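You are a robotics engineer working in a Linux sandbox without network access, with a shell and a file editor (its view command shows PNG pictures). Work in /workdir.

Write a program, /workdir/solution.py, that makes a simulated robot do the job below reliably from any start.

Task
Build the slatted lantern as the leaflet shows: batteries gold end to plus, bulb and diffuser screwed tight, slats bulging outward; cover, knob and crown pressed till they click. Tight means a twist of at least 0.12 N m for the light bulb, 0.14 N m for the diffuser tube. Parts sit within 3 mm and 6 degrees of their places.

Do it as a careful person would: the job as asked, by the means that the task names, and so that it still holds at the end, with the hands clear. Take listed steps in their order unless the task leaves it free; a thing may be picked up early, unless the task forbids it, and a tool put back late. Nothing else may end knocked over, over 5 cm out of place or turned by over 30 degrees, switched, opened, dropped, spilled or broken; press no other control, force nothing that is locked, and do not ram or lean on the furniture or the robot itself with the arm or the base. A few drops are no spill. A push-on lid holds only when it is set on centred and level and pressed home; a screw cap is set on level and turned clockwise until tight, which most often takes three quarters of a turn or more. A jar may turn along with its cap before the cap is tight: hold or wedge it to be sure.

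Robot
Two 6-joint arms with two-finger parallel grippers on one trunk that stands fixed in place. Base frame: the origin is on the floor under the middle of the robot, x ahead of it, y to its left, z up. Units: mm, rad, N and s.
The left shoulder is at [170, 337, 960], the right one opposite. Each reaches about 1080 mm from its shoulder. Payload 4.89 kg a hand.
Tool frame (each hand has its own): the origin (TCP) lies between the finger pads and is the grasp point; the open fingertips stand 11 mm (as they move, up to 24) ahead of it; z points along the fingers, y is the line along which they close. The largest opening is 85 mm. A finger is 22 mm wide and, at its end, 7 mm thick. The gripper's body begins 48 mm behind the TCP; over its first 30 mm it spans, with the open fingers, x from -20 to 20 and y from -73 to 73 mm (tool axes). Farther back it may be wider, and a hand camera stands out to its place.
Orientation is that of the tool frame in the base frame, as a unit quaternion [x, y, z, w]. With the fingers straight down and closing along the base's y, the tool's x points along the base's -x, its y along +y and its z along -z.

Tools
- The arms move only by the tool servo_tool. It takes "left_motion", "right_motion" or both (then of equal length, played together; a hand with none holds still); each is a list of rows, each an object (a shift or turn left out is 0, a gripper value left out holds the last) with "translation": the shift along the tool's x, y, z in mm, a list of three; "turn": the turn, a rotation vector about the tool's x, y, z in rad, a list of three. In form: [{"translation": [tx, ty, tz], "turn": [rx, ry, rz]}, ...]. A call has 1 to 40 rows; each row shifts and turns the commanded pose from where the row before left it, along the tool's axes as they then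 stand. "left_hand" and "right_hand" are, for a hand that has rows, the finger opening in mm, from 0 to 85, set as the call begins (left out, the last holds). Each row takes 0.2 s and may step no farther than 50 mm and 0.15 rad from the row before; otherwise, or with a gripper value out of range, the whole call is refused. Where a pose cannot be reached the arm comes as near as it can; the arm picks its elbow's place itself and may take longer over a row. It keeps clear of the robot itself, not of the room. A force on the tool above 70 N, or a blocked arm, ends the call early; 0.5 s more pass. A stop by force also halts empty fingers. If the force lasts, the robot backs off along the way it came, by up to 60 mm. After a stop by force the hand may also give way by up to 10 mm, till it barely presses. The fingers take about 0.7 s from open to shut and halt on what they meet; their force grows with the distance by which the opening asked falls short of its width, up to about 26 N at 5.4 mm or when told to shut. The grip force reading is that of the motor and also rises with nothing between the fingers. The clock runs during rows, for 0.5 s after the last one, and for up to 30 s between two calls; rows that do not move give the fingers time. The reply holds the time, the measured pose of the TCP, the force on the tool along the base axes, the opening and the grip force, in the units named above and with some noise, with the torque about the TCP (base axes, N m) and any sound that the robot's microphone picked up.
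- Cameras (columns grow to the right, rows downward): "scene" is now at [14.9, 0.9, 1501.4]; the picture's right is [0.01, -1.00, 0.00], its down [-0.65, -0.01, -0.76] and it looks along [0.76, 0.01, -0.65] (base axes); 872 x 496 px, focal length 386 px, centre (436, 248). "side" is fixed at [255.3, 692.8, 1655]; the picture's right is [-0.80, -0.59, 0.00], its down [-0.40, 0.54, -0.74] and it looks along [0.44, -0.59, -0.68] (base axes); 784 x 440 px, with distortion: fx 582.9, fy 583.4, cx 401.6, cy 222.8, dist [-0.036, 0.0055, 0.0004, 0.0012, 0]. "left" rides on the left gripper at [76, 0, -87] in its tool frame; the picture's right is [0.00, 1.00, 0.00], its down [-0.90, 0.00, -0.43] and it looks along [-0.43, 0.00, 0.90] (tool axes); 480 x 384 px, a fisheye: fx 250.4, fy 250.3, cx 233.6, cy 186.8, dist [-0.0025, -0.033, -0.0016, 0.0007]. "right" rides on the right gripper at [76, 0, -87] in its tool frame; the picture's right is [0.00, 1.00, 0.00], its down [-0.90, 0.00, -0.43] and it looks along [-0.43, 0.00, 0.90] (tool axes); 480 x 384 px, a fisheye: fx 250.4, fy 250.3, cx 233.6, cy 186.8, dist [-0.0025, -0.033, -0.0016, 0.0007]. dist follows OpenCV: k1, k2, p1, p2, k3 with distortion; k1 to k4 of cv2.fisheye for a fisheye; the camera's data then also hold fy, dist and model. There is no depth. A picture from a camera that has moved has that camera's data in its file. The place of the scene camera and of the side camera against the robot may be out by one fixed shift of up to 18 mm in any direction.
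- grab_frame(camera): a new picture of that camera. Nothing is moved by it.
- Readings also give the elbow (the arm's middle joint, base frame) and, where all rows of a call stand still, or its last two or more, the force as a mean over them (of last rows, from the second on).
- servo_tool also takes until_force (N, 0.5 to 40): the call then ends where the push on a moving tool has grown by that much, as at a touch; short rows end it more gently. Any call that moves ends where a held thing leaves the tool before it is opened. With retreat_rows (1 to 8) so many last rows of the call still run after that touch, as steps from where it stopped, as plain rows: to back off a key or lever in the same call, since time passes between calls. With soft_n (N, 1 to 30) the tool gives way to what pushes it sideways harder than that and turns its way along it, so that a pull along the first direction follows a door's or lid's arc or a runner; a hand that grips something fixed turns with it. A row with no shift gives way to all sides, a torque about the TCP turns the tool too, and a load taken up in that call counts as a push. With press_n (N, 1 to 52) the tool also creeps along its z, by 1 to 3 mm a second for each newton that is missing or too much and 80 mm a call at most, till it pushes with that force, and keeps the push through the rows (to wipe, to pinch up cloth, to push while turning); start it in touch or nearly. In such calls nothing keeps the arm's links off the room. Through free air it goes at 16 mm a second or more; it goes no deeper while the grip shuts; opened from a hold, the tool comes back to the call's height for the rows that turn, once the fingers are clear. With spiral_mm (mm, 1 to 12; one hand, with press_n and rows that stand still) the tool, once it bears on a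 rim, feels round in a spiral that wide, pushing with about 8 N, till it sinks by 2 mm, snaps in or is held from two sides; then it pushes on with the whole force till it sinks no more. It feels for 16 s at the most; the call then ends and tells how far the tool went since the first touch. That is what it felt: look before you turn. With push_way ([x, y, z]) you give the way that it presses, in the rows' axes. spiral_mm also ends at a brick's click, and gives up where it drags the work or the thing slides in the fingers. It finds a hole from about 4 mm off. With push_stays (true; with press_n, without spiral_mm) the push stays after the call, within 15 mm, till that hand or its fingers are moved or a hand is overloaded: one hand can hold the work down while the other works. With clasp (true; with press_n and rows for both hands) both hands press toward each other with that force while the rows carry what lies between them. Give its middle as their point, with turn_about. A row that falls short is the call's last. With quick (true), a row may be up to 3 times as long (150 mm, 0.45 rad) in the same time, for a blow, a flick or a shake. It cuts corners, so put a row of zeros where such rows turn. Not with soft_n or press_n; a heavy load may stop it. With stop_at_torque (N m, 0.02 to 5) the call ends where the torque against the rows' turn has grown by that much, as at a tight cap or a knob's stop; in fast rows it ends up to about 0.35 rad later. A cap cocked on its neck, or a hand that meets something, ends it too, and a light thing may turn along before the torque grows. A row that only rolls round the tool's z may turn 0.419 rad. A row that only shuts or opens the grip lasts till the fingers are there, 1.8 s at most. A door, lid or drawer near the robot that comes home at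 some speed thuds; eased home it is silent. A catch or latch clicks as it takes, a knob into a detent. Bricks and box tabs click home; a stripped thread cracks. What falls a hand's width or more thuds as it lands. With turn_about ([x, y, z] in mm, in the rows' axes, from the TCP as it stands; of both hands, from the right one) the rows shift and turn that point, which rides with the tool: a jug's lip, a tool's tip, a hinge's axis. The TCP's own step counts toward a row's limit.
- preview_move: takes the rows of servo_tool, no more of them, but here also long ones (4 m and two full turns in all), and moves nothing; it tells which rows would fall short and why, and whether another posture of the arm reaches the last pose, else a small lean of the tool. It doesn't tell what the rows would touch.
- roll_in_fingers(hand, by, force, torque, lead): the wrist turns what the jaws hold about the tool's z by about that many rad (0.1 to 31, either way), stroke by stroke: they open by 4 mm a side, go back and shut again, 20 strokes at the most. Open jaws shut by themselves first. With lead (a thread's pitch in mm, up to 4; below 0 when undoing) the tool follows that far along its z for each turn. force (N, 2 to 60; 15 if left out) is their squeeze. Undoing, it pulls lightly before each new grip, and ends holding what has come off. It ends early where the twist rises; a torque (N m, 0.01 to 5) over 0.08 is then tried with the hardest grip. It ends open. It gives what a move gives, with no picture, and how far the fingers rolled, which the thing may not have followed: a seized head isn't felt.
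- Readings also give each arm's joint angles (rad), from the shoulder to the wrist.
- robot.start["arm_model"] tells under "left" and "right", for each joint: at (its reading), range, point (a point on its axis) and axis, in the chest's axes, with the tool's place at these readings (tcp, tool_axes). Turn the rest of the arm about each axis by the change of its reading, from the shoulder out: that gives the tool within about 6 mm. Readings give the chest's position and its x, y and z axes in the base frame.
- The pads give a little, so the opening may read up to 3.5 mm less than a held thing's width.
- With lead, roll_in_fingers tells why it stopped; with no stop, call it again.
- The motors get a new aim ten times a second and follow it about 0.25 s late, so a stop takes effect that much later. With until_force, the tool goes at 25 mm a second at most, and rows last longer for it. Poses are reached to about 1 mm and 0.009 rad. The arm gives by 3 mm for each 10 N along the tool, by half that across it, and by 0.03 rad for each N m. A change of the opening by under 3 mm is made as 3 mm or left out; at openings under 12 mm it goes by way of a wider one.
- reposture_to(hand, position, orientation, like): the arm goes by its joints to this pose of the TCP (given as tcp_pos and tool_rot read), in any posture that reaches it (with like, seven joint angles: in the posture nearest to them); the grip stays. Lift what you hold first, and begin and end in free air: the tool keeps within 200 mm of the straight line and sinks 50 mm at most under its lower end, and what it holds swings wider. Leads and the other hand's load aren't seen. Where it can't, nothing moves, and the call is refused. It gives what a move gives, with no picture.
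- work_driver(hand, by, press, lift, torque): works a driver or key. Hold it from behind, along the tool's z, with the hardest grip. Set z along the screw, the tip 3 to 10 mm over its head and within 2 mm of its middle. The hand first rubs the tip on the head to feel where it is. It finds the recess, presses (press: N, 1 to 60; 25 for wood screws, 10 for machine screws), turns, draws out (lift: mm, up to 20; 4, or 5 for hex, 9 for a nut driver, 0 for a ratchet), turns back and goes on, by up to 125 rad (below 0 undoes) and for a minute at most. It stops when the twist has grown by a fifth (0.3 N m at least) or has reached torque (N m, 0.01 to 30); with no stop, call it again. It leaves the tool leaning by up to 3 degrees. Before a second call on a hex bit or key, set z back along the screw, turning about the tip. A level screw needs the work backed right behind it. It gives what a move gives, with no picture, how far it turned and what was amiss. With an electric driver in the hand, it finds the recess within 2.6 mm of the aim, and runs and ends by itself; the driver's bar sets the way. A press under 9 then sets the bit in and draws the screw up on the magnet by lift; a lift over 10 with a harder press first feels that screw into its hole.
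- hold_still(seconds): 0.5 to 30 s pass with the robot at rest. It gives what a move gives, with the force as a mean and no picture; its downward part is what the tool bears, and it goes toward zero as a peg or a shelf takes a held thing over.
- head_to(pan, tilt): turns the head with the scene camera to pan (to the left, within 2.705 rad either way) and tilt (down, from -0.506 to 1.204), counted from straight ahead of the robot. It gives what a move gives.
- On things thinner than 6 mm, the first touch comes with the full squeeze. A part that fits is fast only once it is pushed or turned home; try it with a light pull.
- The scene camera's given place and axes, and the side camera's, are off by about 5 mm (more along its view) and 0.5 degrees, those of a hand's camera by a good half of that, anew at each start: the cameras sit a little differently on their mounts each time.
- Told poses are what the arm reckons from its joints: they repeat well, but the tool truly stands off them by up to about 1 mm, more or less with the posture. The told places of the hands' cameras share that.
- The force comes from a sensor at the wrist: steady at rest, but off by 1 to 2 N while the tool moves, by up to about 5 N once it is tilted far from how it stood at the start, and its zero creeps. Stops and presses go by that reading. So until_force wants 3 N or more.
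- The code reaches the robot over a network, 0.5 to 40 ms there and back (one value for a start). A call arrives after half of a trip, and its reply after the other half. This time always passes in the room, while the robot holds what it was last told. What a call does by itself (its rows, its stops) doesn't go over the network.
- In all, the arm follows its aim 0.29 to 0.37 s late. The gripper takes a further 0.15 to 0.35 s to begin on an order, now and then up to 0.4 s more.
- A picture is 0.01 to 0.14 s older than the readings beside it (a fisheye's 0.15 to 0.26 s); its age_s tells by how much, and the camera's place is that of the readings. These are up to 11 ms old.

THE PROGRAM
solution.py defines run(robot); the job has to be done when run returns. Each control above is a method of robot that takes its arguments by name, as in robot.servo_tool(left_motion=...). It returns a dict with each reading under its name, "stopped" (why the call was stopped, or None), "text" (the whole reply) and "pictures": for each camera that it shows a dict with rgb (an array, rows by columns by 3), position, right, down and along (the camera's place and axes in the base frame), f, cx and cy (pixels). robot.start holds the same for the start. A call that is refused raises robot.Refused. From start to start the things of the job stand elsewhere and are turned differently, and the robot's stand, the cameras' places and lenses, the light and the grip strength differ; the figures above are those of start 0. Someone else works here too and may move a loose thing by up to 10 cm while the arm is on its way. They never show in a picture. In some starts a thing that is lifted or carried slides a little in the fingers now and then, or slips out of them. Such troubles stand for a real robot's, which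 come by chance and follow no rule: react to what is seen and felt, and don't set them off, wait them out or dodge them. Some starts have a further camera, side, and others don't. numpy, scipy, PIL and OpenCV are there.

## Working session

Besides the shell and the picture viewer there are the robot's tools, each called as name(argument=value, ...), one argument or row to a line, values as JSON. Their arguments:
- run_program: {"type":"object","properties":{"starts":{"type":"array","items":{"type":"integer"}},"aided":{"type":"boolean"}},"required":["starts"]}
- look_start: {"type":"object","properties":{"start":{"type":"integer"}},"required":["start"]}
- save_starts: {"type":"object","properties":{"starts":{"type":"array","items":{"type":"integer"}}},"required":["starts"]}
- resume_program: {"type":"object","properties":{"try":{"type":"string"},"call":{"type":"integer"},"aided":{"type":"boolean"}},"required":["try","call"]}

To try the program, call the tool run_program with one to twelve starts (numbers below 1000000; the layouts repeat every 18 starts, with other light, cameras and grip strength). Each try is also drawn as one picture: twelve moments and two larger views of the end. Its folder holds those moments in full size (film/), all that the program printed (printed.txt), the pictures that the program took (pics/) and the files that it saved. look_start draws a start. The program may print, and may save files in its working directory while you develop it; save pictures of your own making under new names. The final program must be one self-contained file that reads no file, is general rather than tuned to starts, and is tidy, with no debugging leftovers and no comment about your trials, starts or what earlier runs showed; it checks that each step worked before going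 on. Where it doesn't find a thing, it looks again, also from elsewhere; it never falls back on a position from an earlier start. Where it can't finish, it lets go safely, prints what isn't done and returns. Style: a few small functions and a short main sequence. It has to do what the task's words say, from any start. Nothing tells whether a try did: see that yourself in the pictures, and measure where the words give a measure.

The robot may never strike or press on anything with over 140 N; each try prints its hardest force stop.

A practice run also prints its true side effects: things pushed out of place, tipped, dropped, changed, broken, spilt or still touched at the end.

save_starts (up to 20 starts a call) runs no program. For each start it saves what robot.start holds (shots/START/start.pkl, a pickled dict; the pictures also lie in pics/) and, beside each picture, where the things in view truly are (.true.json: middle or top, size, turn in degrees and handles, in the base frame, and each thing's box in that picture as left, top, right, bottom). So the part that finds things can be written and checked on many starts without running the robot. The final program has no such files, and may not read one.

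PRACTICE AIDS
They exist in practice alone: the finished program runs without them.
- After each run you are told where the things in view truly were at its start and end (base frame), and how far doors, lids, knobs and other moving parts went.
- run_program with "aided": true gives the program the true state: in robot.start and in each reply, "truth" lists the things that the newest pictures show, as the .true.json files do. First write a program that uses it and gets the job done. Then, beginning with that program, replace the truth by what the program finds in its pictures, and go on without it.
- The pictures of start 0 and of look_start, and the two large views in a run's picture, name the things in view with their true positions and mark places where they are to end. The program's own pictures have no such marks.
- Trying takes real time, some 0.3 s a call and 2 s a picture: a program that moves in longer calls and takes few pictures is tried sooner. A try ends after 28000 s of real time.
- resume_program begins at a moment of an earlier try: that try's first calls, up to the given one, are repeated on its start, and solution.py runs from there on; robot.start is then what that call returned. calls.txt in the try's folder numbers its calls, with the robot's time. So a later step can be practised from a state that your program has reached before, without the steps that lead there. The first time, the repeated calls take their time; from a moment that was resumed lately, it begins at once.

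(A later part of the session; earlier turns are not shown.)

View /workdir/v/a.png

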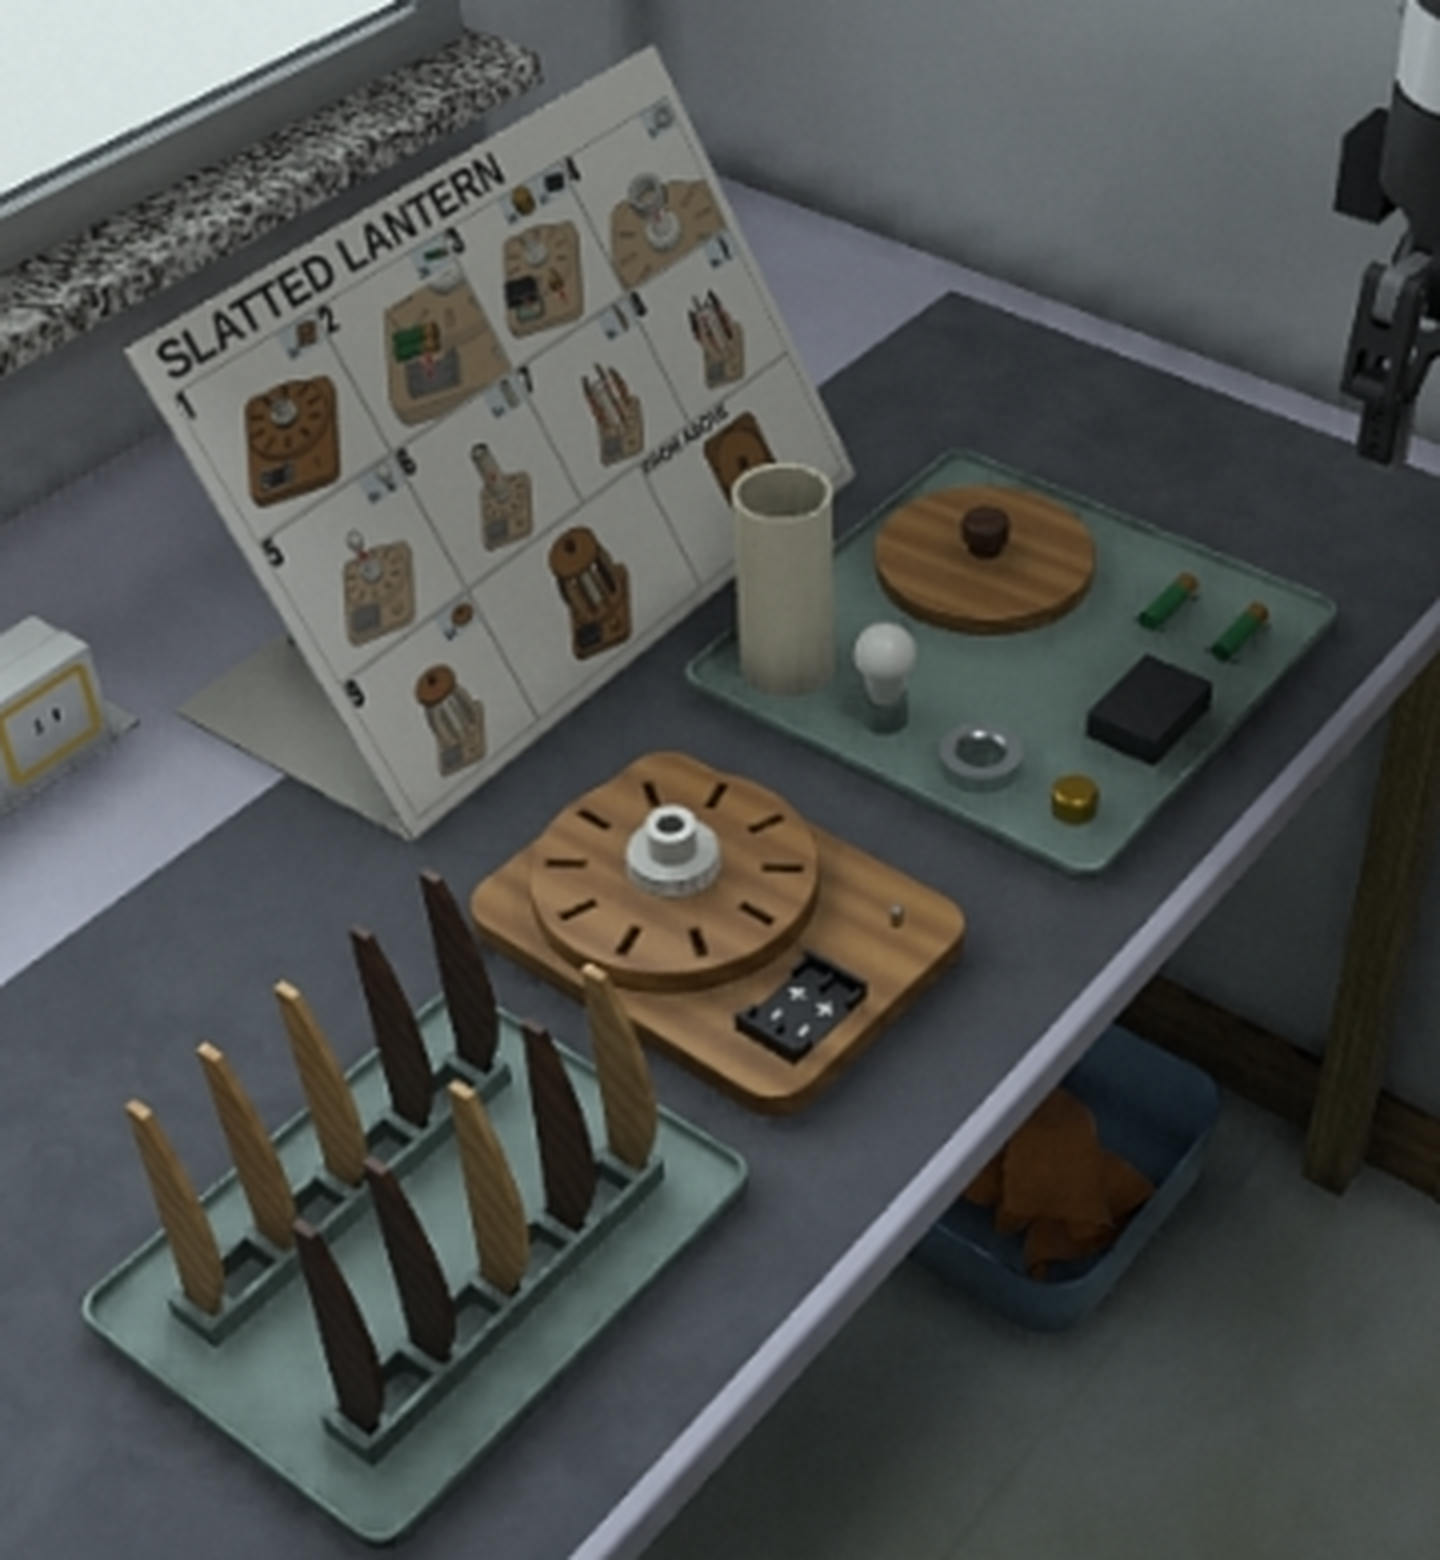

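View /workdir/v/scenes0.png

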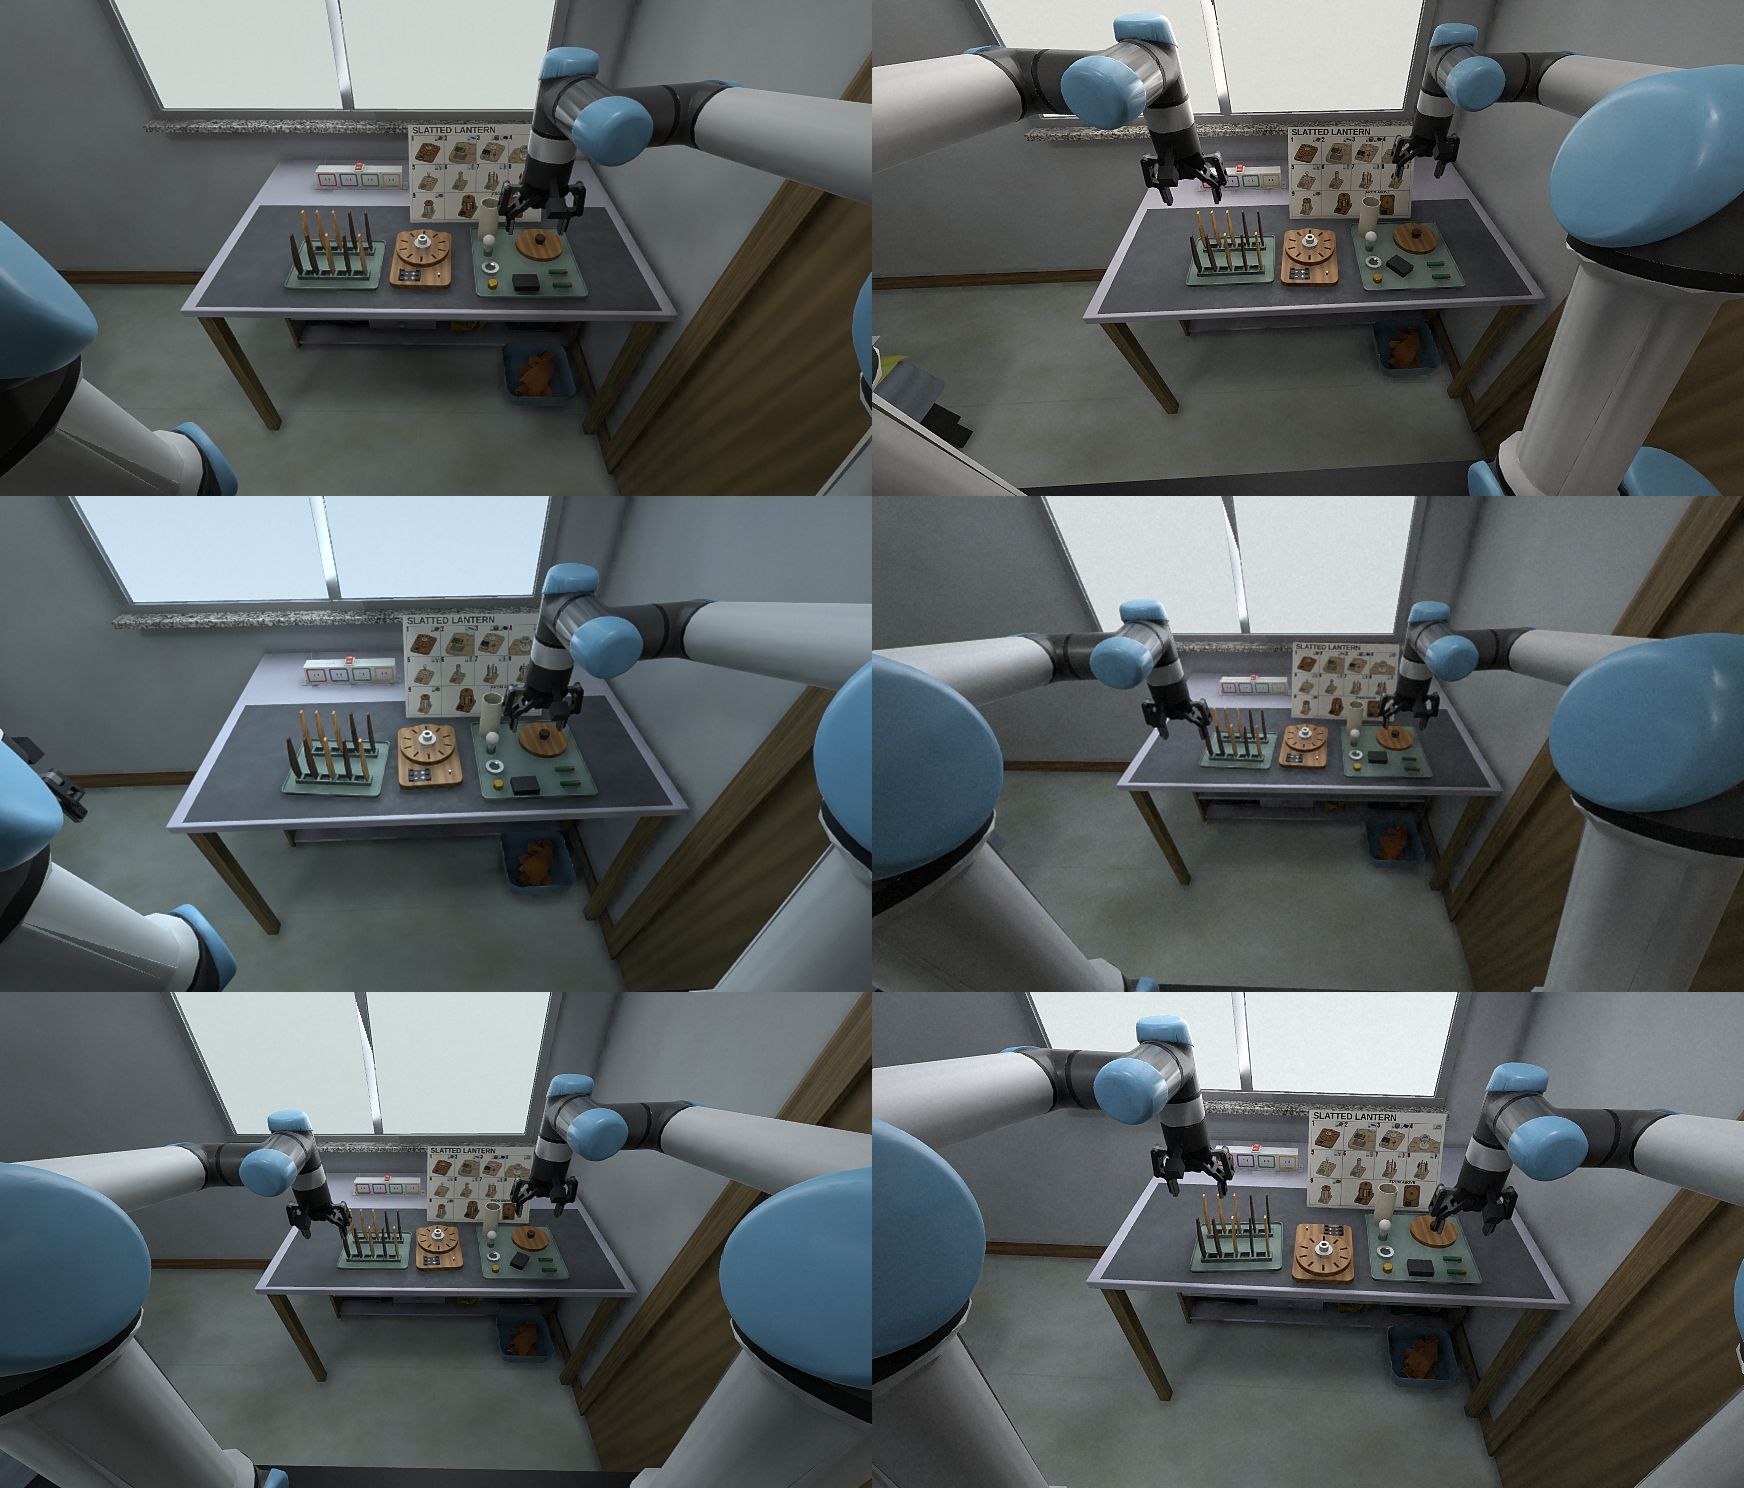

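```bash
cd /workdir; cat > truthdump.py <<'E'
import json,glob,pickle
for i in range(18):
    T={}
    for f in glob.glob(f'shots/{i}/pics/*.true.json'):
        for t in json.load(open(f))['things']:
            T[(t['name'],tuple(t['centre']))]=t
    d=pickle.load(open(f'shots/{i}/start.pkl','rb'))
    print('==',i,list(d['pictures']),d['left_tcp_pos'],d['right_tcp_pos'],d['head pan, tilt'],d['chest position'], d['pictures']['scene']['f'],d['pictures']['left']['f'])
    sl=[t for t in T.values() if 'slat' in t['name']]
    print('   slats',' '.join(f"{t['name'][0]}({t['centre'][0]:.0f},{t['centre'][1]:.0f},{t['yaw']:.0f})" for t in sorted(sl,key=lambda t:t['centre'])), sl[0]['size'],sl[0]['foot_top_z'])
    print('  ','; '.join(f"{t['name'].split()[-1]} {[int(x) for x in t['centre']]} {[int(x) for x in t['size']]} y{t['yaw']:.0f}" for k,t in sorted(T.items()) if 'slat' not in t['name']))
E
python3 truthdump.py
```

```text
== 0 ['scene', 'right', 'left', 'side'] [384.6, 628.4, 998.7] [586.9, -168.8, 1054.8] [0.009, 0.709] [0.1, -0.1, 959.8] 385.9 250.4
   slats p(760,209,180) d(760,251,180) p(760,295,180) d(760,341,180) d(760,383,180) d(860,209,180) d(860,253,180) p(860,297,180) p(860,341,180) p(860,382,180) [32.0, 5.0, 143.0] [744.0, 887.0]
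   cover [739, -219, 754] [65, 46, 20] y-89; knob [734, -132, 752] [25, 25, 17] y-89; base [834, 59, 773] [165, 225, 66] y-91; battery [734, -316, 751] [48, 14, 14] y-89; battery [784, -315, 751] [48, 14, 14] y-89; ring [797, -131, 750] [47, 47, 12] y-89
== 1 ['scene', 'right', 'left', 'side'] [565.3, 198.7, 1091.9] [696.0, -298.8, 1052.9] [-0.049, 0.766] [0.0, 0.1, 960.1] 336.4 250.4
   slats p(679,103,-180) d(679,145,180) p(679,189,180) d(679,235,-180) d(679,277,180) d(779,103,-180) d(779,147,-180) p(779,191,-180) p(779,235,-180) p(779,277,180) [32.0, 5.0, 143.0] [744.0, 887.0]
   cover [674, -304, 754] [65, 46, 20] y38; knob [630, -230, 752] [25, 25, 17] y-90; base [730, -42, 773] [165, 225, 66] y-94; battery [629, -414, 751] [48, 14, 14] y-90; battery [679, -414, 751] [48, 14, 14] y-90; ring [693, -230, 750] [47, 47, 12] y-90
== 2 ['scene', 'right', 'left', 'side'] [397.7, 604.3, 990.6] [577.4, -221.3, 993.1] [-0.04, 0.752] [-0.1, -0.0, 959.8] 376.4 250.4
   slats p(656,153,175) d(660,195,175) p(664,238,175) d(668,285,175) d(672,326,175) d(755,144,175) d(759,188,175) p(763,232,175) p(767,276,175) p(771,317,175) [32.0, 5.0, 143.0] [744.0, 887.0]
   cover [624, -246, 754] [65, 46, 20] y-88; knob [630, -180, 752] [25, 25, 17] y-90; base [746, -5, 773] [165, 225, 66] y-87; battery [629, -364, 751] [48, 14, 14] y-90; battery [679, -364, 751] [48, 14, 14] y-90; ring [693, -180, 750] [47, 47, 12] y-90
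== 3 ['scene', 'right', 'left', 'side'] [595.1, 325.3, 1032.0] [678.5, -219.9, 1002.4] [0.028, 0.691] [0.0, -0.0, 960.1] 311.6 250.4
   slats p(816,204,178) d(818,246,178) p(820,290,178) d(822,336,178) d(824,378,178) d(916,200,178) d(918,244,178) p(920,288,178) p(922,332,178) p(923,373,178) [32.0, 5.0, 143.0] [744.0, 887.0]
   cover [830, -205, 754] [65, 46, 20] y87; knob [780, -130, 752] [25, 25, 17] y-90; base [891, 52, 773] [165, 225, 66] y-93; battery [779, -314, 751] [48, 14, 14] y-90; battery [829, -314, 751] [48, 14, 14] y-90; ring [843, -130, 750] [47, 47, 12] y-90
== 4 ['scene', 'right', 'left', 'side'] [600.6, 295.0, 1013.8] [620.3, -239.0, 1069.7] [0.007, 0.703] [0.1, -0.2, 959.9] 299.9 250.4
   slats p(779,153,-180) d(779,195,180) p(779,239,180) d(779,285,-180) d(779,327,180) d(879,153,-180) d(879,197,-180) p(879,241,-180) p(879,285,-180) p(879,327,180) [32.0, 5.0, 143.0] [744.0, 887.0]
   cover [772, -278, 754] [65, 46, 20] y146; knob [732, -188, 752] [25, 25, 17] y-90; base [844, 10, 773] [165, 225, 66] y-86; battery [732, -372, 751] [48, 14, 14] y-90; battery [782, -372, 751] [48, 14, 14] y-90; ring [795, -188, 750] [47, 47, 12] y-90
== 5 ['scene', 'right', 'left', 'side'] [617.0, 248.2, 1061.6] [587.3, -270.6, 1017.7] [0.044, 0.738] [-0.0, -0.1, 960.1] 380.5 250.4
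   slats d(737,318,-175) d(740,277,-175) p(744,231,-175) d(748,187,-175) p(752,146,-175) p(836,327,-175) p(840,286,-175) p(844,242,-175) d(848,198,-175) d(852,155,-175) [32.0, 5.0, 143.0] [744.0, 887.0]
   cover [735, -268, 754] [65, 46, 20] y-90; knob [730, -180, 752] [25, 25, 17] y-90; base [784, -6, 773] [165, 225, 66] y90; battery [729, -364, 751] [48, 14, 14] y-90; battery [779, -364, 751] [48, 14, 14] y-90; ring [793, -180, 750] [47, 47, 12] y-90
== 6 ['scene', 'right', 'left', 'side'] [402.5, 607.5, 997.7] [639.0, -334.3, 1028.9] [0.016, 0.707] [-0.1, 0.1, 960.0] 319.9 250.4
   slats p(796,164,176) d(799,206,175) p(803,250,175) d(806,296,176) d(810,337,175) d(896,157,176) d(899,200,176) p(903,244,176) p(906,288,176) p(909,329,175) [32.0, 5.0, 143.0] [744.0, 887.0]
   cover [785, -268, 754] [65, 46, 20] y-90; knob [780, -180, 752] [25, 25, 17] y-90; base [875, 3, 773] [165, 225, 66] y-86; battery [779, -364, 751] [48, 14, 14] y-90; battery [829, -364, 751] [48, 14, 14] y-90; ring [843, -180, 750] [47, 47, 12] y-90
== 7 ['scene', 'right', 'left', 'side'] [523.4, 294.9, 1066.7] [526.8, -190.8, 1094.3] [-0.131, 0.639] [-0.0, -0.1, 960.0] 364.4 250.4
   slats d(755,338,-180) d(755,379,-180) p(756,206,-180) d(756,247,-180) p(756,291,-180) p(855,338,-180) p(855,380,-180) d(856,206,-180) d(856,250,-180) p(856,294,-180) [32.0, 5.0, 143.0] [744.0, 887.0]
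   cover [775, -201, 754] [65, 46, 20] y-7; knob [730, -130, 752] [25, 25, 17] y-90; base [782, 62, 773] [165, 225, 66] y-89; battery [729, -314, 751] [48, 14, 14] y-90; battery [779, -314, 751] [48, 14, 14] y-90; ring [793, -130, 750] [47, 47, 12] y-90
== 8 ['scene', 'right', 'left', 'side'] [517.4, 215.7, 1067.9] [614.5, -205.6, 1090.9] [-0.066, 0.726] [0.0, -0.1, 959.9] 368.8 250.4
   slats p(747,160,174) d(751,201,174) p(755,245,174) d(760,291,174) d(764,332,174) d(847,150,174) d(851,194,174) p(855,238,174) p(859,281,174) p(864,322,174) [32.0, 5.0, 143.0] [744.0, 887.0]
   cover [765, -259, 754] [65, 46, 20] y-14; knob [737, -183, 752] [25, 25, 17] y-89; base [800, 1, 773] [165, 225, 66] y-86; battery [739, -367, 751] [48, 14, 14] y-89; battery [789, -366, 751] [48, 14, 14] y-89; ring [800, -182, 750] [47, 47, 12] y-89
== 9 ['scene', 'right', 'left', 'side'] [395.2, 610.7, 1053.5] [550.4, -243.7, 1063.7] [0.056, 0.513] [0.0, 0.2, 959.9] 317.6 250.4
   slats d(774,353,-179) d(775,312,-179) p(776,265,-179) d(777,221,-179) p(778,180,-179) p(874,356,-179) p(875,314,-179) p(876,270,-179) d(877,226,-179) d(878,182,-179) [32.0, 5.0, 143.0] [744.0, 887.0]
   cover [749, -265, 754] [65, 46, 20] y-54; knob [730, -180, 752] [25, 25, 17] y-90; base [818, -2, 773] [165, 225, 66] y-91; battery [729, -364, 751] [48, 14, 14] y-90; battery [779, -364, 751] [48, 14, 14] y-90; ring [793, -180, 750] [47, 47, 12] y-90
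== 10 ['scene', 'right', 'left', 'side'] [685.1, 266.7, 1007.8] [677.0, -262.7, 1004.5] [-0.01, 0.709] [0.1, -0.0, 960.2] 350.1 250.4
   slats d(746,380,-172) d(751,339,-172) p(758,293,-172) d(764,249,-172) p(769,208,-172) p(845,394,-172) p(850,353,-172) p(856,309,-172) d(862,266,-172) d(868,222,-172) [32.0, 5.0, 143.0] [744.0, 887.0]
   cover [734, -218, 754] [65, 46, 20] y-90; knob [729, -130, 752] [25, 25, 17] y-90; base [814, 60, 773] [165, 225, 66] y-91; battery [728, -314, 751] [48, 14, 14] y-90; battery [778, -314, 751] [48, 14, 14] y-90; ring [792, -130, 750] [47, 47, 12] y-90
== 11 ['scene', 'right', 'left', 'side'] [520.5, 319.1, 1077.7] [575.4, -218.7, 1088.4] [0.099, 0.791] [0.1, 0.1, 959.9] 300.3 250.4
   slats d(652,396,-177) d(654,355,-177) p(657,308,-177) d(659,264,-177) p(661,223,-177) p(752,401,-177) p(754,359,-177) p(756,315,-177) d(758,271,-177) d(760,227,-177) [32.0, 5.0, 143.0] [744.0, 887.0]
   cover [662, -224, 754] [65, 46, 20] y-56; knob [630, -130, 752] [25, 25, 17] y-90; base [737, 47, 773] [165, 225, 66] y-92; battery [629, -314, 751] [48, 14, 14] y-90; battery [679, -314, 751] [48, 14, 14] y-90; ring [693, -130, 750] [47, 47, 12] y-90
== 12 ['scene', 'right', 'left', 'side'] [621.7, 297.7, 1080.4] [537.7, -157.9, 1014.3] [0.016, 0.698] [0.0, -0.1, 960.1] 330.2 250.4
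   slats p(756,222,173) d(761,263,173) p(766,307,173) d(771,353,173) d(776,394,173) d(855,211,173) d(860,254,173) p(865,298,173) p(870,342,173) p(875,383,173) [32.0, 5.0, 143.0] [744.0, 887.0]
   cover [743, -236, 754] [65, 46, 20] y-173; knob [730, -130, 752] [25, 25, 17] y-90; base [841, 60, 773] [165, 225, 66] y-87; battery [729, -314, 751] [48, 14, 14] y-90; battery [779, -314, 751] [48, 14, 14] y-90; ring [793, -130, 750] [47, 47, 12] y-90
== 13 ['scene', 'right', 'left', 'side'] [543.8, 135.8, 1095.7] [549.9, -249.5, 1082.6] [-0.056, 0.684] [-0.1, 0.1, 959.9] 306.9 250.4
   slats d(796,288,-173) d(801,247,-173) p(807,201,-173) d(812,157,-173) p(817,116,-173) p(896,300,-173) p(901,259,-173) p(906,216,-173) d(911,172,-173) d(917,128,-173) [32.0, 5.0, 143.0] [744.0, 887.0]
   cover [787, -311, 754] [65, 46, 20] y-90; knob [782, -223, 752] [25, 25, 17] y-90; base [898, -36, 773] [165, 225, 66] y-91; battery [780, -408, 751] [48, 14, 14] y-90; battery [830, -408, 751] [48, 14, 14] y-90; ring [845, -224, 750] [47, 47, 12] y-90
== 14 ['scene', 'right', 'left', 'side'] [518.9, 213.2, 1089.2] [578.2, -271.3, 999.6] [0.096, 0.759] [-0.1, -0.1, 959.8] 330.1 250.4
   slats p(711,228,177) d(713,269,177) p(715,313,177) d(717,360,177) d(719,401,177) d(811,223,177) d(813,267,177) p(815,311,177) p(817,355,177) p(819,397,177) [32.0, 5.0, 143.0] [744.0, 887.0]
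   cover [704, -204, 754] [65, 46, 20] y14; knob [680, -130, 752] [25, 25, 17] y-90; base [795, 40, 773] [165, 225, 66] y-90; battery [679, -314, 751] [48, 14, 14] y-90; battery [729, -314, 751] [48, 14, 14] y-90; ring [743, -130, 750] [47, 47, 12] y-90
== 15 ['scene', 'right', 'left', 'side'] [627.0, 265.9, 1036.2] [626.1, -168.1, 1086.6] [0.04, 0.71] [-0.1, 0.0, 960.0] 304.3 250.4
   slats d(754,394,-178) d(755,352,-178) p(757,306,-178) d(759,262,-178) p(760,220,-178) p(853,398,-178) p(855,356,-178) p(857,312,-178) d(859,268,-178) d(860,224,-178) [32.0, 5.0, 143.0] [744.0, 887.0]
   cover [728, -242, 754] [65, 46, 20] y-90; knob [727, -133, 752] [25, 25, 17] y-90; base [836, 51, 773] [165, 225, 66] y-91; battery [725, -317, 751] [48, 14, 14] y-90; battery [775, -317, 751] [48, 14, 14] y-90; ring [790, -133, 750] [47, 47, 12] y-90
== 16 ['scene', 'right', 'left', 'side'] [375.2, 630.5, 1037.8] [574.9, -206.1, 1040.5] [0.12, 0.742] [-0.1, 0.0, 959.9] 335.5 250.4
   slats d(753,384,-176) d(756,343,-176) p(759,297,-176) d(761,253,-176) p(764,211,-176) p(853,391,-176) p(856,349,-176) p(858,305,-176) d(861,262,-176) d(864,218,-176) [32.0, 5.0, 143.0] [744.0, 887.0]
   cover [742, -226, 754] [65, 46, 20] y135; knob [734, -126, 752] [25, 25, 17] y-89; base [815, 55, 773] [165, 225, 66] y-95; battery [734, -311, 751] [48, 14, 14] y-89; battery [784, -310, 751] [48, 14, 14] y-89; ring [797, -126, 750] [47, 47, 12] y-89
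== 17 ['scene', 'right', 'left', 'side'] [646.7, 259.0, 1074.6] [629.5, -243.2, 992.6] [0.065, 0.702] [0.1, 0.1, 959.9] 296.5 250.4
   slats d(755,394,-177) d(757,353,-177) p(759,306,-177) d(762,262,-177) p(764,221,-177) p(855,399,-177) p(857,358,-177) p(859,314,-177) d(861,270,-177) d(864,226,-177) [32.0, 5.0, 143.0] [744.0, 887.0]
   cover [756, -237, 754] [65, 46, 20] y-99; knob [730, -130, 752] [25, 25, 17] y-90; base [834, 53, 773] [165, 225, 66] y-86; battery [729, -314, 751] [48, 14, 14] y-90; battery [779, -314, 751] [48, 14, 14] y-90; ring [793, -130, 750] [47, 47, 12] y-90
```

```bash
cd /workdir; cat > cam.py <<'E'
import numpy as np, cv2, json, pickle
def project(p,P):
    P=np.asarray(P,float); d=P-np.asarray(p['position'],float)
    x=d@np.asarray(p['right']); y=d@np.asarray(p['down']); z=d@np.asarray(p['along'])
    f=p['f']; fy=p.get('fy',f); m=p.get('model')
    if m=='fisheye':
        r=np.hypot(x,y)+1e-9; t=np.arctan2(r,z); k=p['dist']; t2=t*t
        td=t*(1+t2*(k[0]+t2*(k[1]+t2*(k[2]+t2*k[3])))); u=x/r*td; v=y/r*td
    else:
        u=x/z; v=y/z
        if m=='radial':
            k1,k2,p1,p2,k3=p['dist']; r2=u*u+v*v; s=1+r2*(k1+r2*(k2+r2*k3))
            u,v=u*s+2*p1*u*v+p2*(r2+2*u*u), v*s+p1*(r2+2*v*v)+2*p2*u*v
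    return np.stack([p['cx']+f*u,p['cy']+fy*v],-1)
def ortho(p,x0,x1,y0,y1,z,res=1.0,interp=cv2.INTER_CUBIC):
    xs=np.arange(x1,x0,-res); ys=np.arange(y1,y0,-res)
    X,Y=np.meshgrid(xs,ys,indexing='ij')
    uv=project(p,np.stack([X,Y,np.full_like(X,z)],-1)).astype(np.float32)
    return cv2.remap(p['rgb'],uv[...,0],uv[...,1],interp)
def load(path):
    p=json.load(open(path[:-4]+'.json')); p['rgb']=cv2.imread(path)[...,::-1].copy()
    for k in ('position','right','down','along'): p[k]=np.array(p[k],float)
    return p
def save(path,rgb): cv2.imwrite(path,rgb[...,::-1] if rgb.ndim==3 else rgb)
def grid(ims,n):
    h=max(i.shape[0] for i in ims); w=max(i.shape[1] for i in ims); m=(len(ims)+n-1)//n
    G=np.zeros((h*m,w*n,3),np.uint8)
    for k,i in enumerate(ims):
        if i.ndim==2: i=np.dstack([i]*3)
        G[k//n*h:k//n*h+i.shape[0],k%n*w:k%n*w+i.shape[1]]=i
    return G
E
python3 -c "
from cam import *
ims=[]
for i in range(18):
    p=load(f'shots/{i}/pics/000_side.png')
    im=ortho(p,560,1160,-480,480,750,1.6); cv2.putText(im,str(i),(5,25),0,0.9,(255,255,0),2); ims.append(im)
save('v/a.png',grid(ims,3))
"
```

```text
(no output)
```

View /workdir/v/a.png

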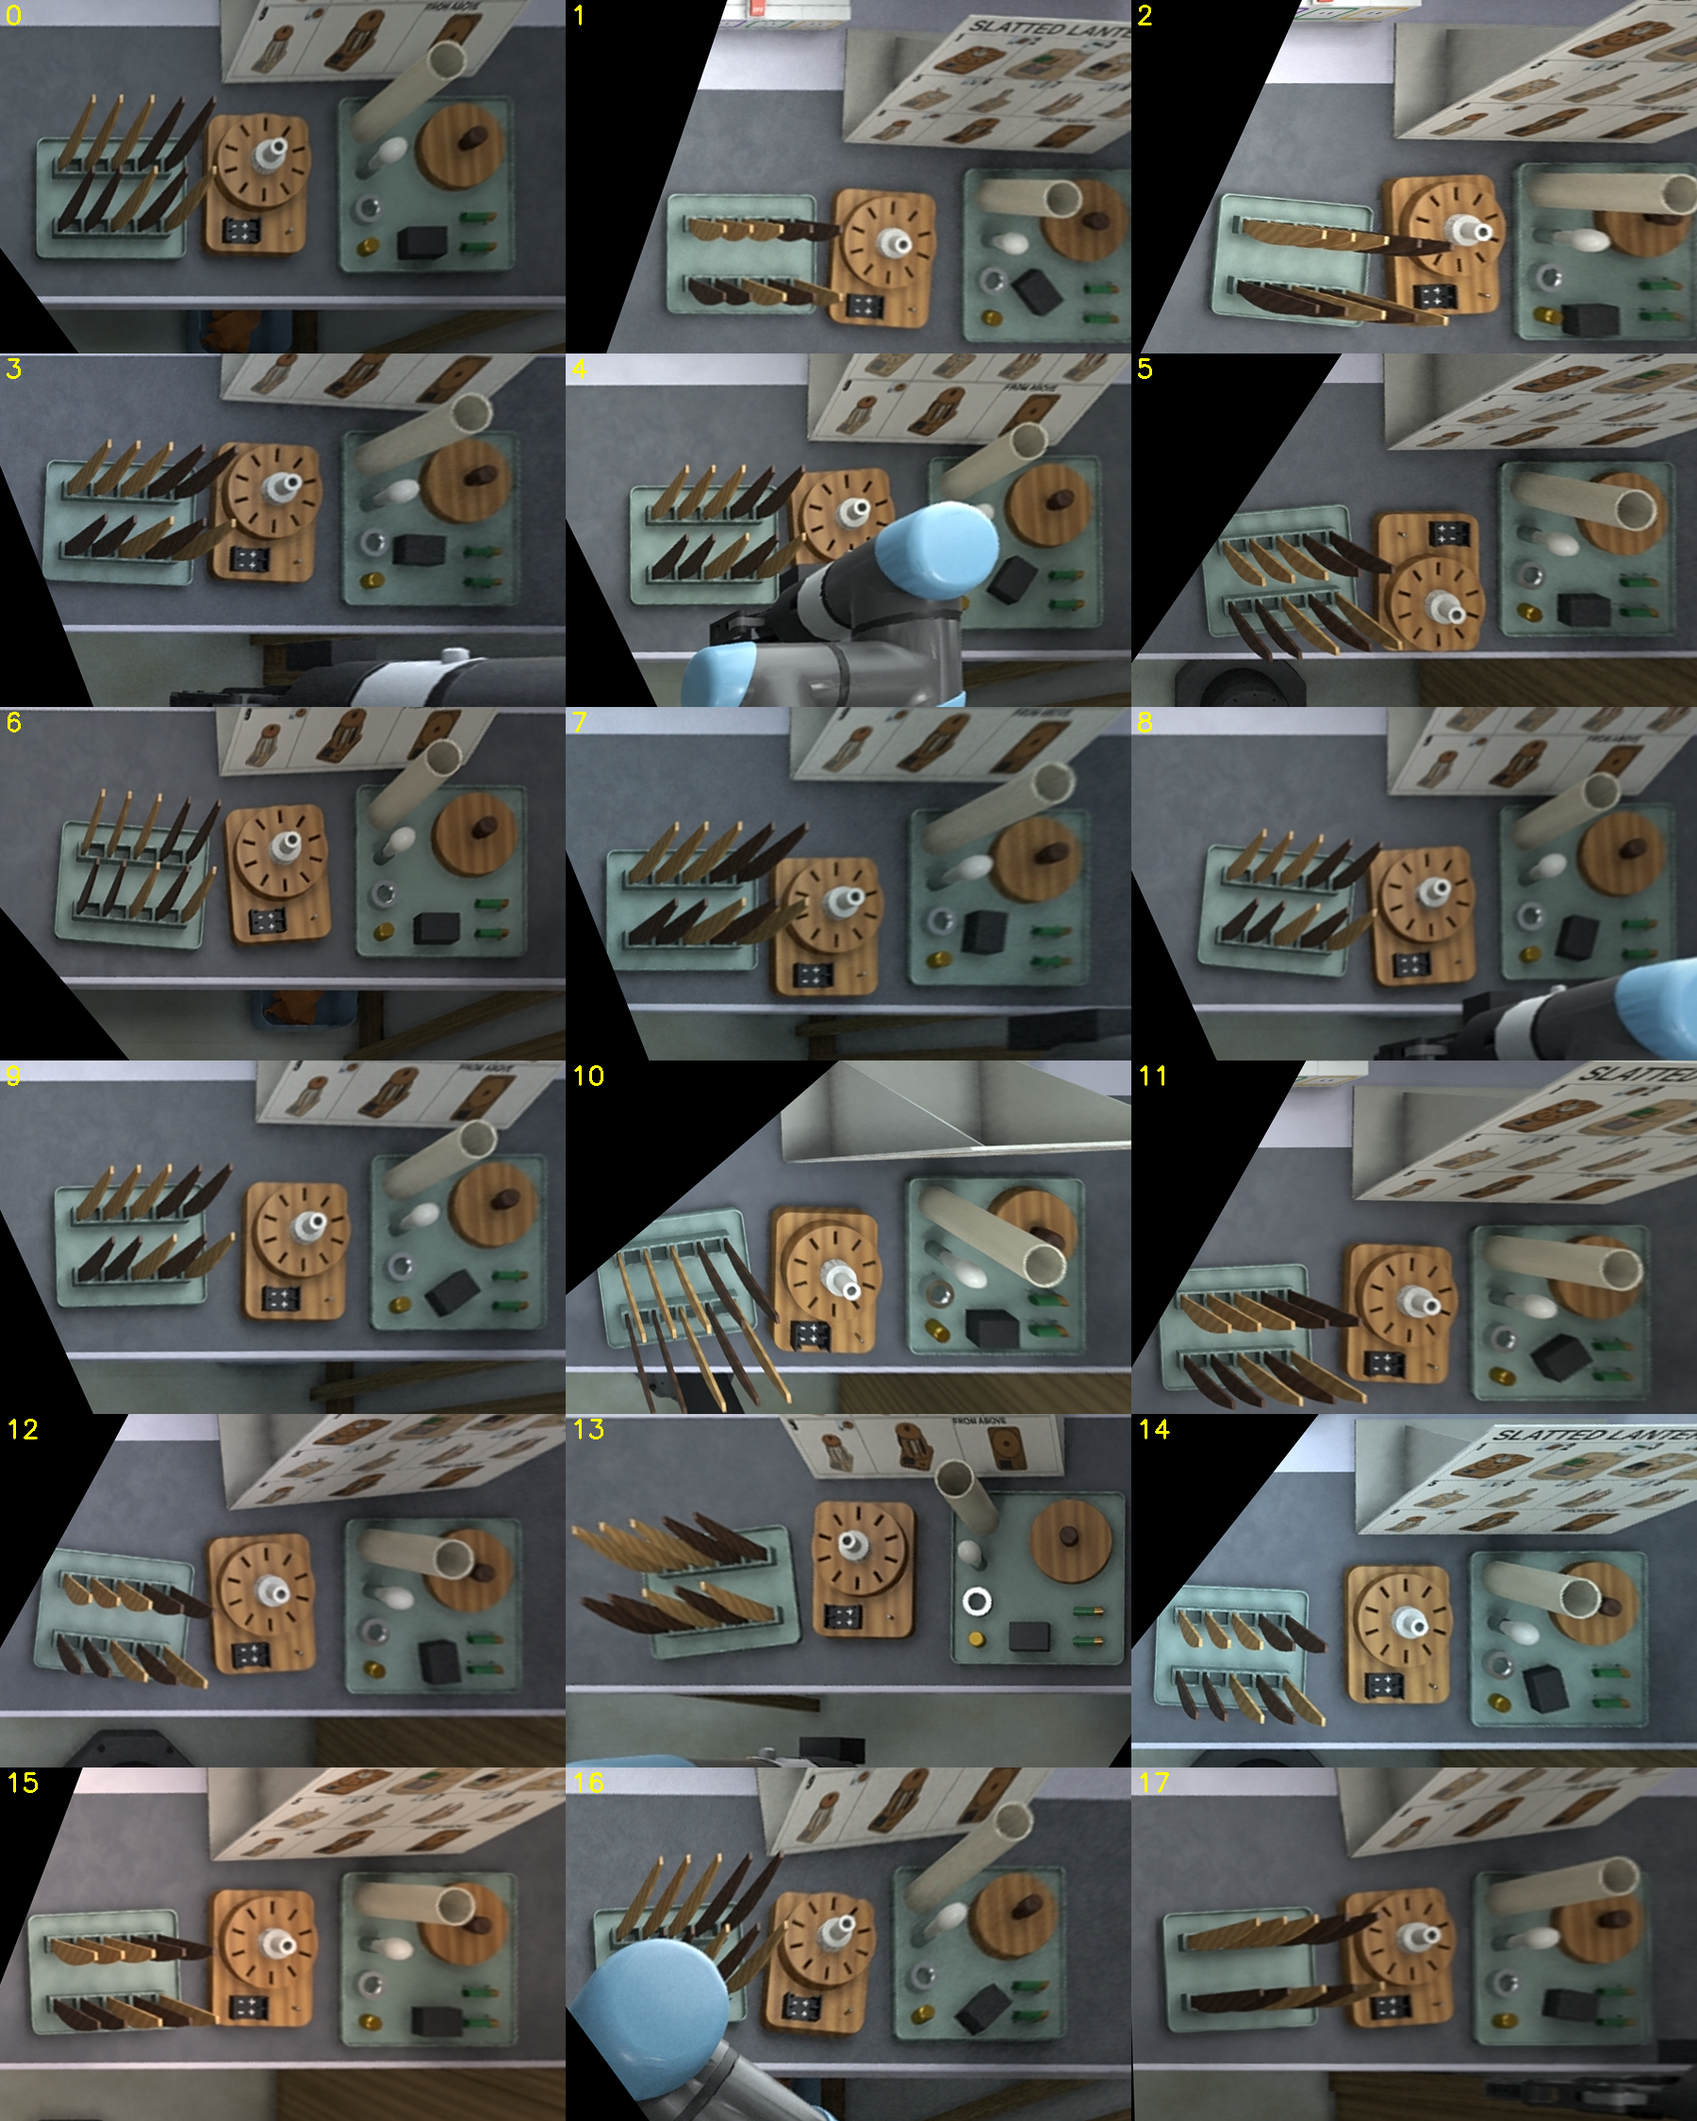

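```bash
cd /workdir; cat >> cam.py <<'E'
def ray(p,uv):
    uv=np.asarray(uv,float); u=(uv[...,0]-p['cx'])/p['f']; v=(uv[...,1]-p['cy'])/p.get('fy',p['f']); m=p.get('model')
    if m=='fisheye':
        td=np.hypot(u,v)+1e-12; t=td.copy(); k=p['dist']
        for _ in range(20):
            t2=t*t; t=td/(1+t2*(k[0]+t2*(k[1]+t2*(k[2]+t2*k[3]))))
        x,y,z=u/td*np.sin(t),v/td*np.sin(t),np.cos(t)
    else:
        x,y,z=u,v,np.ones_like(u)
    d=x[...,None]*p['right']+y[...,None]*p['down']+z[...,None]*p['along']
    return d/np.linalg.norm(d,axis=-1,keepdims=True)
def tri(obs):
    A=np.zeros((3,3));b=np.zeros(3)
    for p,uv in obs:
        d=ray(p,np.array([uv]))[0]; M=np.eye(3)-np.outer(d,d); A+=M; b+=M@p['position']
    return np.linalg.solve(A,b)
def onz(p,uv,z):
    d=ray(p,np.atleast_2d(uv)); return p['position']+d*((z-p['position'][2])/d[:,2:3])
E
python3 -c "
from cam import *
a=load('shots/0/pics/000_scene.png'); b=load('shots/0/pics/000_side.png')
print(tri([(a,(409,125)),(b,(212,117.5))]), tri([(a,(410,221)),(b,(283,239))]), onz(b,(393,148),740))
print('tube',tri([(a,(489.5,202)),(b,(376,153))]),'bulb',tri([(a,(489,240)),(b,(401,194))]),'crown',tri([(a,(540,237)),(b,(426.5,161))]),'sock',tri([(a,(423,238)),(b,(348,236))]))
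"
cat > lib0.py <<'E'
import numpy as np, cv2, pickle, time
from scipy.spatial.transform import Rotation as Rot
class Arm:
    def __init__(s,robot,name):
        s.robot=robot; s.name=name; s.take(robot.start)
    def take(s,r):
        s.r=r; s.p=np.array(r[s.name+'_tcp_pos']); s.R=Rot.from_quat(r[s.name+'_tool_rot']); return r
    def rows(s,p,R,step=45,turn=0.14):
        rv=(s.R.inv()*R).as_rotvec(); d=np.asarray(p,float)-s.p
        n=int(max(np.ceil(np.linalg.norm(d)/step),np.ceil(np.linalg.norm(rv)/turn),1))
        return [dict(translation=(s.R*Rot.from_rotvec(rv*i/n)).inv().apply(d/n).tolist(),turn=(rv/n).tolist()) for i in range(n)]
    def servo(s,rows,hand=None,**kw):
        kw[s.name+'_motion']=rows
        if hand is not None: kw[s.name+'_hand']=hand
        return s.take(s.robot.servo_tool(**kw))
    def go(s,p,R=None,hand=None,step=45,**kw):
        R=s.R if R is None else R
        rows=s.rows(p,R,step)
        while len(rows)>40: s.servo(rows[:40],hand,**kw); rows=rows[40:]
        r=s.servo(rows,hand,**kw)
        print(s.name,'go',np.round(p,1),'err',np.round(s.p-p,1),round((s.R.inv()*R).magnitude(),4),r['stopped'],'F',r[s.name+'_wrist_force'],'open',r[s.name+'_opening'],'t',r['time'],list(r.get('pictures',{})))
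        return r
def tool(yaw=0,lean=0,lean_dir=0):
    return Rot.from_rotvec(lean*np.array([np.sin(lean_dir),-np.cos(lean_dir),0]))*Rot.from_euler('z',yaw)*Rot.from_quat([0,1,0,0])
CAM=np.array([76,0,-87.]); ALONG=np.array([-.43,0,.903])
def look_from(target,R,dist): return np.asarray(target,float)-R.apply(ALONG)*dist-R.apply(CAM)
E
cat lib0.py > solution.py; cat >> solution.py <<'E'
def run(robot):
    L=Arm(robot,'left'); R=Arm(robot,'right')
    print(robot.start.keys())
    T=tool(0,0.8)
    r=R.go([700,-150,1100],T); print(r.keys()); print(r['text'])
    for z in (990,900,):
        x=1022+(z-740)*0.36
        for y in (40,-50,-140,-230):
            R.go(look_from([x,y,z],T,175 if z>950 else 200),T)
            r=robot.grab_frame(camera='right')
    print(r.keys()); print(r['text'])
    R.go([800,-100,1050],T)
    R.go([760,0,1000],tool())
    robot.grab_frame(camera='right')
    R.go([720,-220,950],tool())
    robot.grab_frame(camera='right')
    R.go([600,-350,1050],tool())
    L.go([600,400,1050],tool())
    L.go([760,290,1000],tool()); robot.grab_frame(camera='left')
    L.go([780,60,1000],tool()); robot.grab_frame(camera='left')
    L.go([780,60,870],tool()); robot.grab_frame(camera='left')
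    L.go([760,60,815],tool()); robot.grab_frame(camera='left')
    L.go([760,60,870],tool()); 
    r=L.go([860,60,870],tool()); robot.grab_frame(camera='left')
    print(robot.preview_move(left_motion=L.rows([1000,60,870],tool())))
    L.go([780,60,1000],tool())
E
```

```text
[1178.42056614   96.78790815 1006.40017476] [1026.02000696   96.03688102  746.75478063] [[1040.93978571 -333.65844634  740.        ]]
tube [ 944.84557218 -143.81069675  877.24138672] bulb [ 873.99568177 -142.86811054  792.96517158] crown [ 909.58110856 -299.52681741  777.37056014] sock [872.67698839  46.33433382 802.61324577]
```

```bash
cd /workdir; cat lib0.py > solution.py; cat >> solution.py <<'E'
def run(robot):
    L=Arm(robot,'left'); R=Arm(robot,'right')
    print(robot.start.keys())
    T=tool(0,0.6)
    r=R.go([700,-150,1100],T); print(r.keys()); print(r['text'])
    for z,ys in ((955,(45,-60,-165,-270)),(880,(-270,-165,-60,45))):
        x=1024+(z-740)*0.58
        for y in ys:
            R.go(look_from([x,y,z],T,160),T)
            r=robot.grab_frame(camera='right')
    T=tool(0,0.3)
    for y in (20,-90,-230):
        R.go(look_from([1055,y,790],T,230),T)
        r=robot.grab_frame(camera='right')
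    print(r.keys()); print(r['text'])
    R.go([800,-100,1050],T)
    R.go([820,-220,950],tool())
    robot.grab_frame(camera='right')
    R.go([740,-220,850],tool())
    robot.grab_frame(camera='right')
    R.go([600,-350,1050],tool())
    L.go([600,400,1050],tool())
    L.go([760,290,1000],tool()); robot.grab_frame(camera='left')
    L.go([780,60,1000],tool()); robot.grab_frame(camera='left')
    L.go([780,60,870],tool()); robot.grab_frame(camera='left')
    L.go([760,60,815],tool()); robot.grab_frame(camera='left')
    L.go([760,60,870],tool()); 
    r=L.go([860,60,870],tool()); robot.grab_frame(camera='left')
    print(robot.preview_move(left_motion=L.rows([1000,60,870],tool())))
    L.go([780,60,1000],tool())
E
```

```text
(no output)
```

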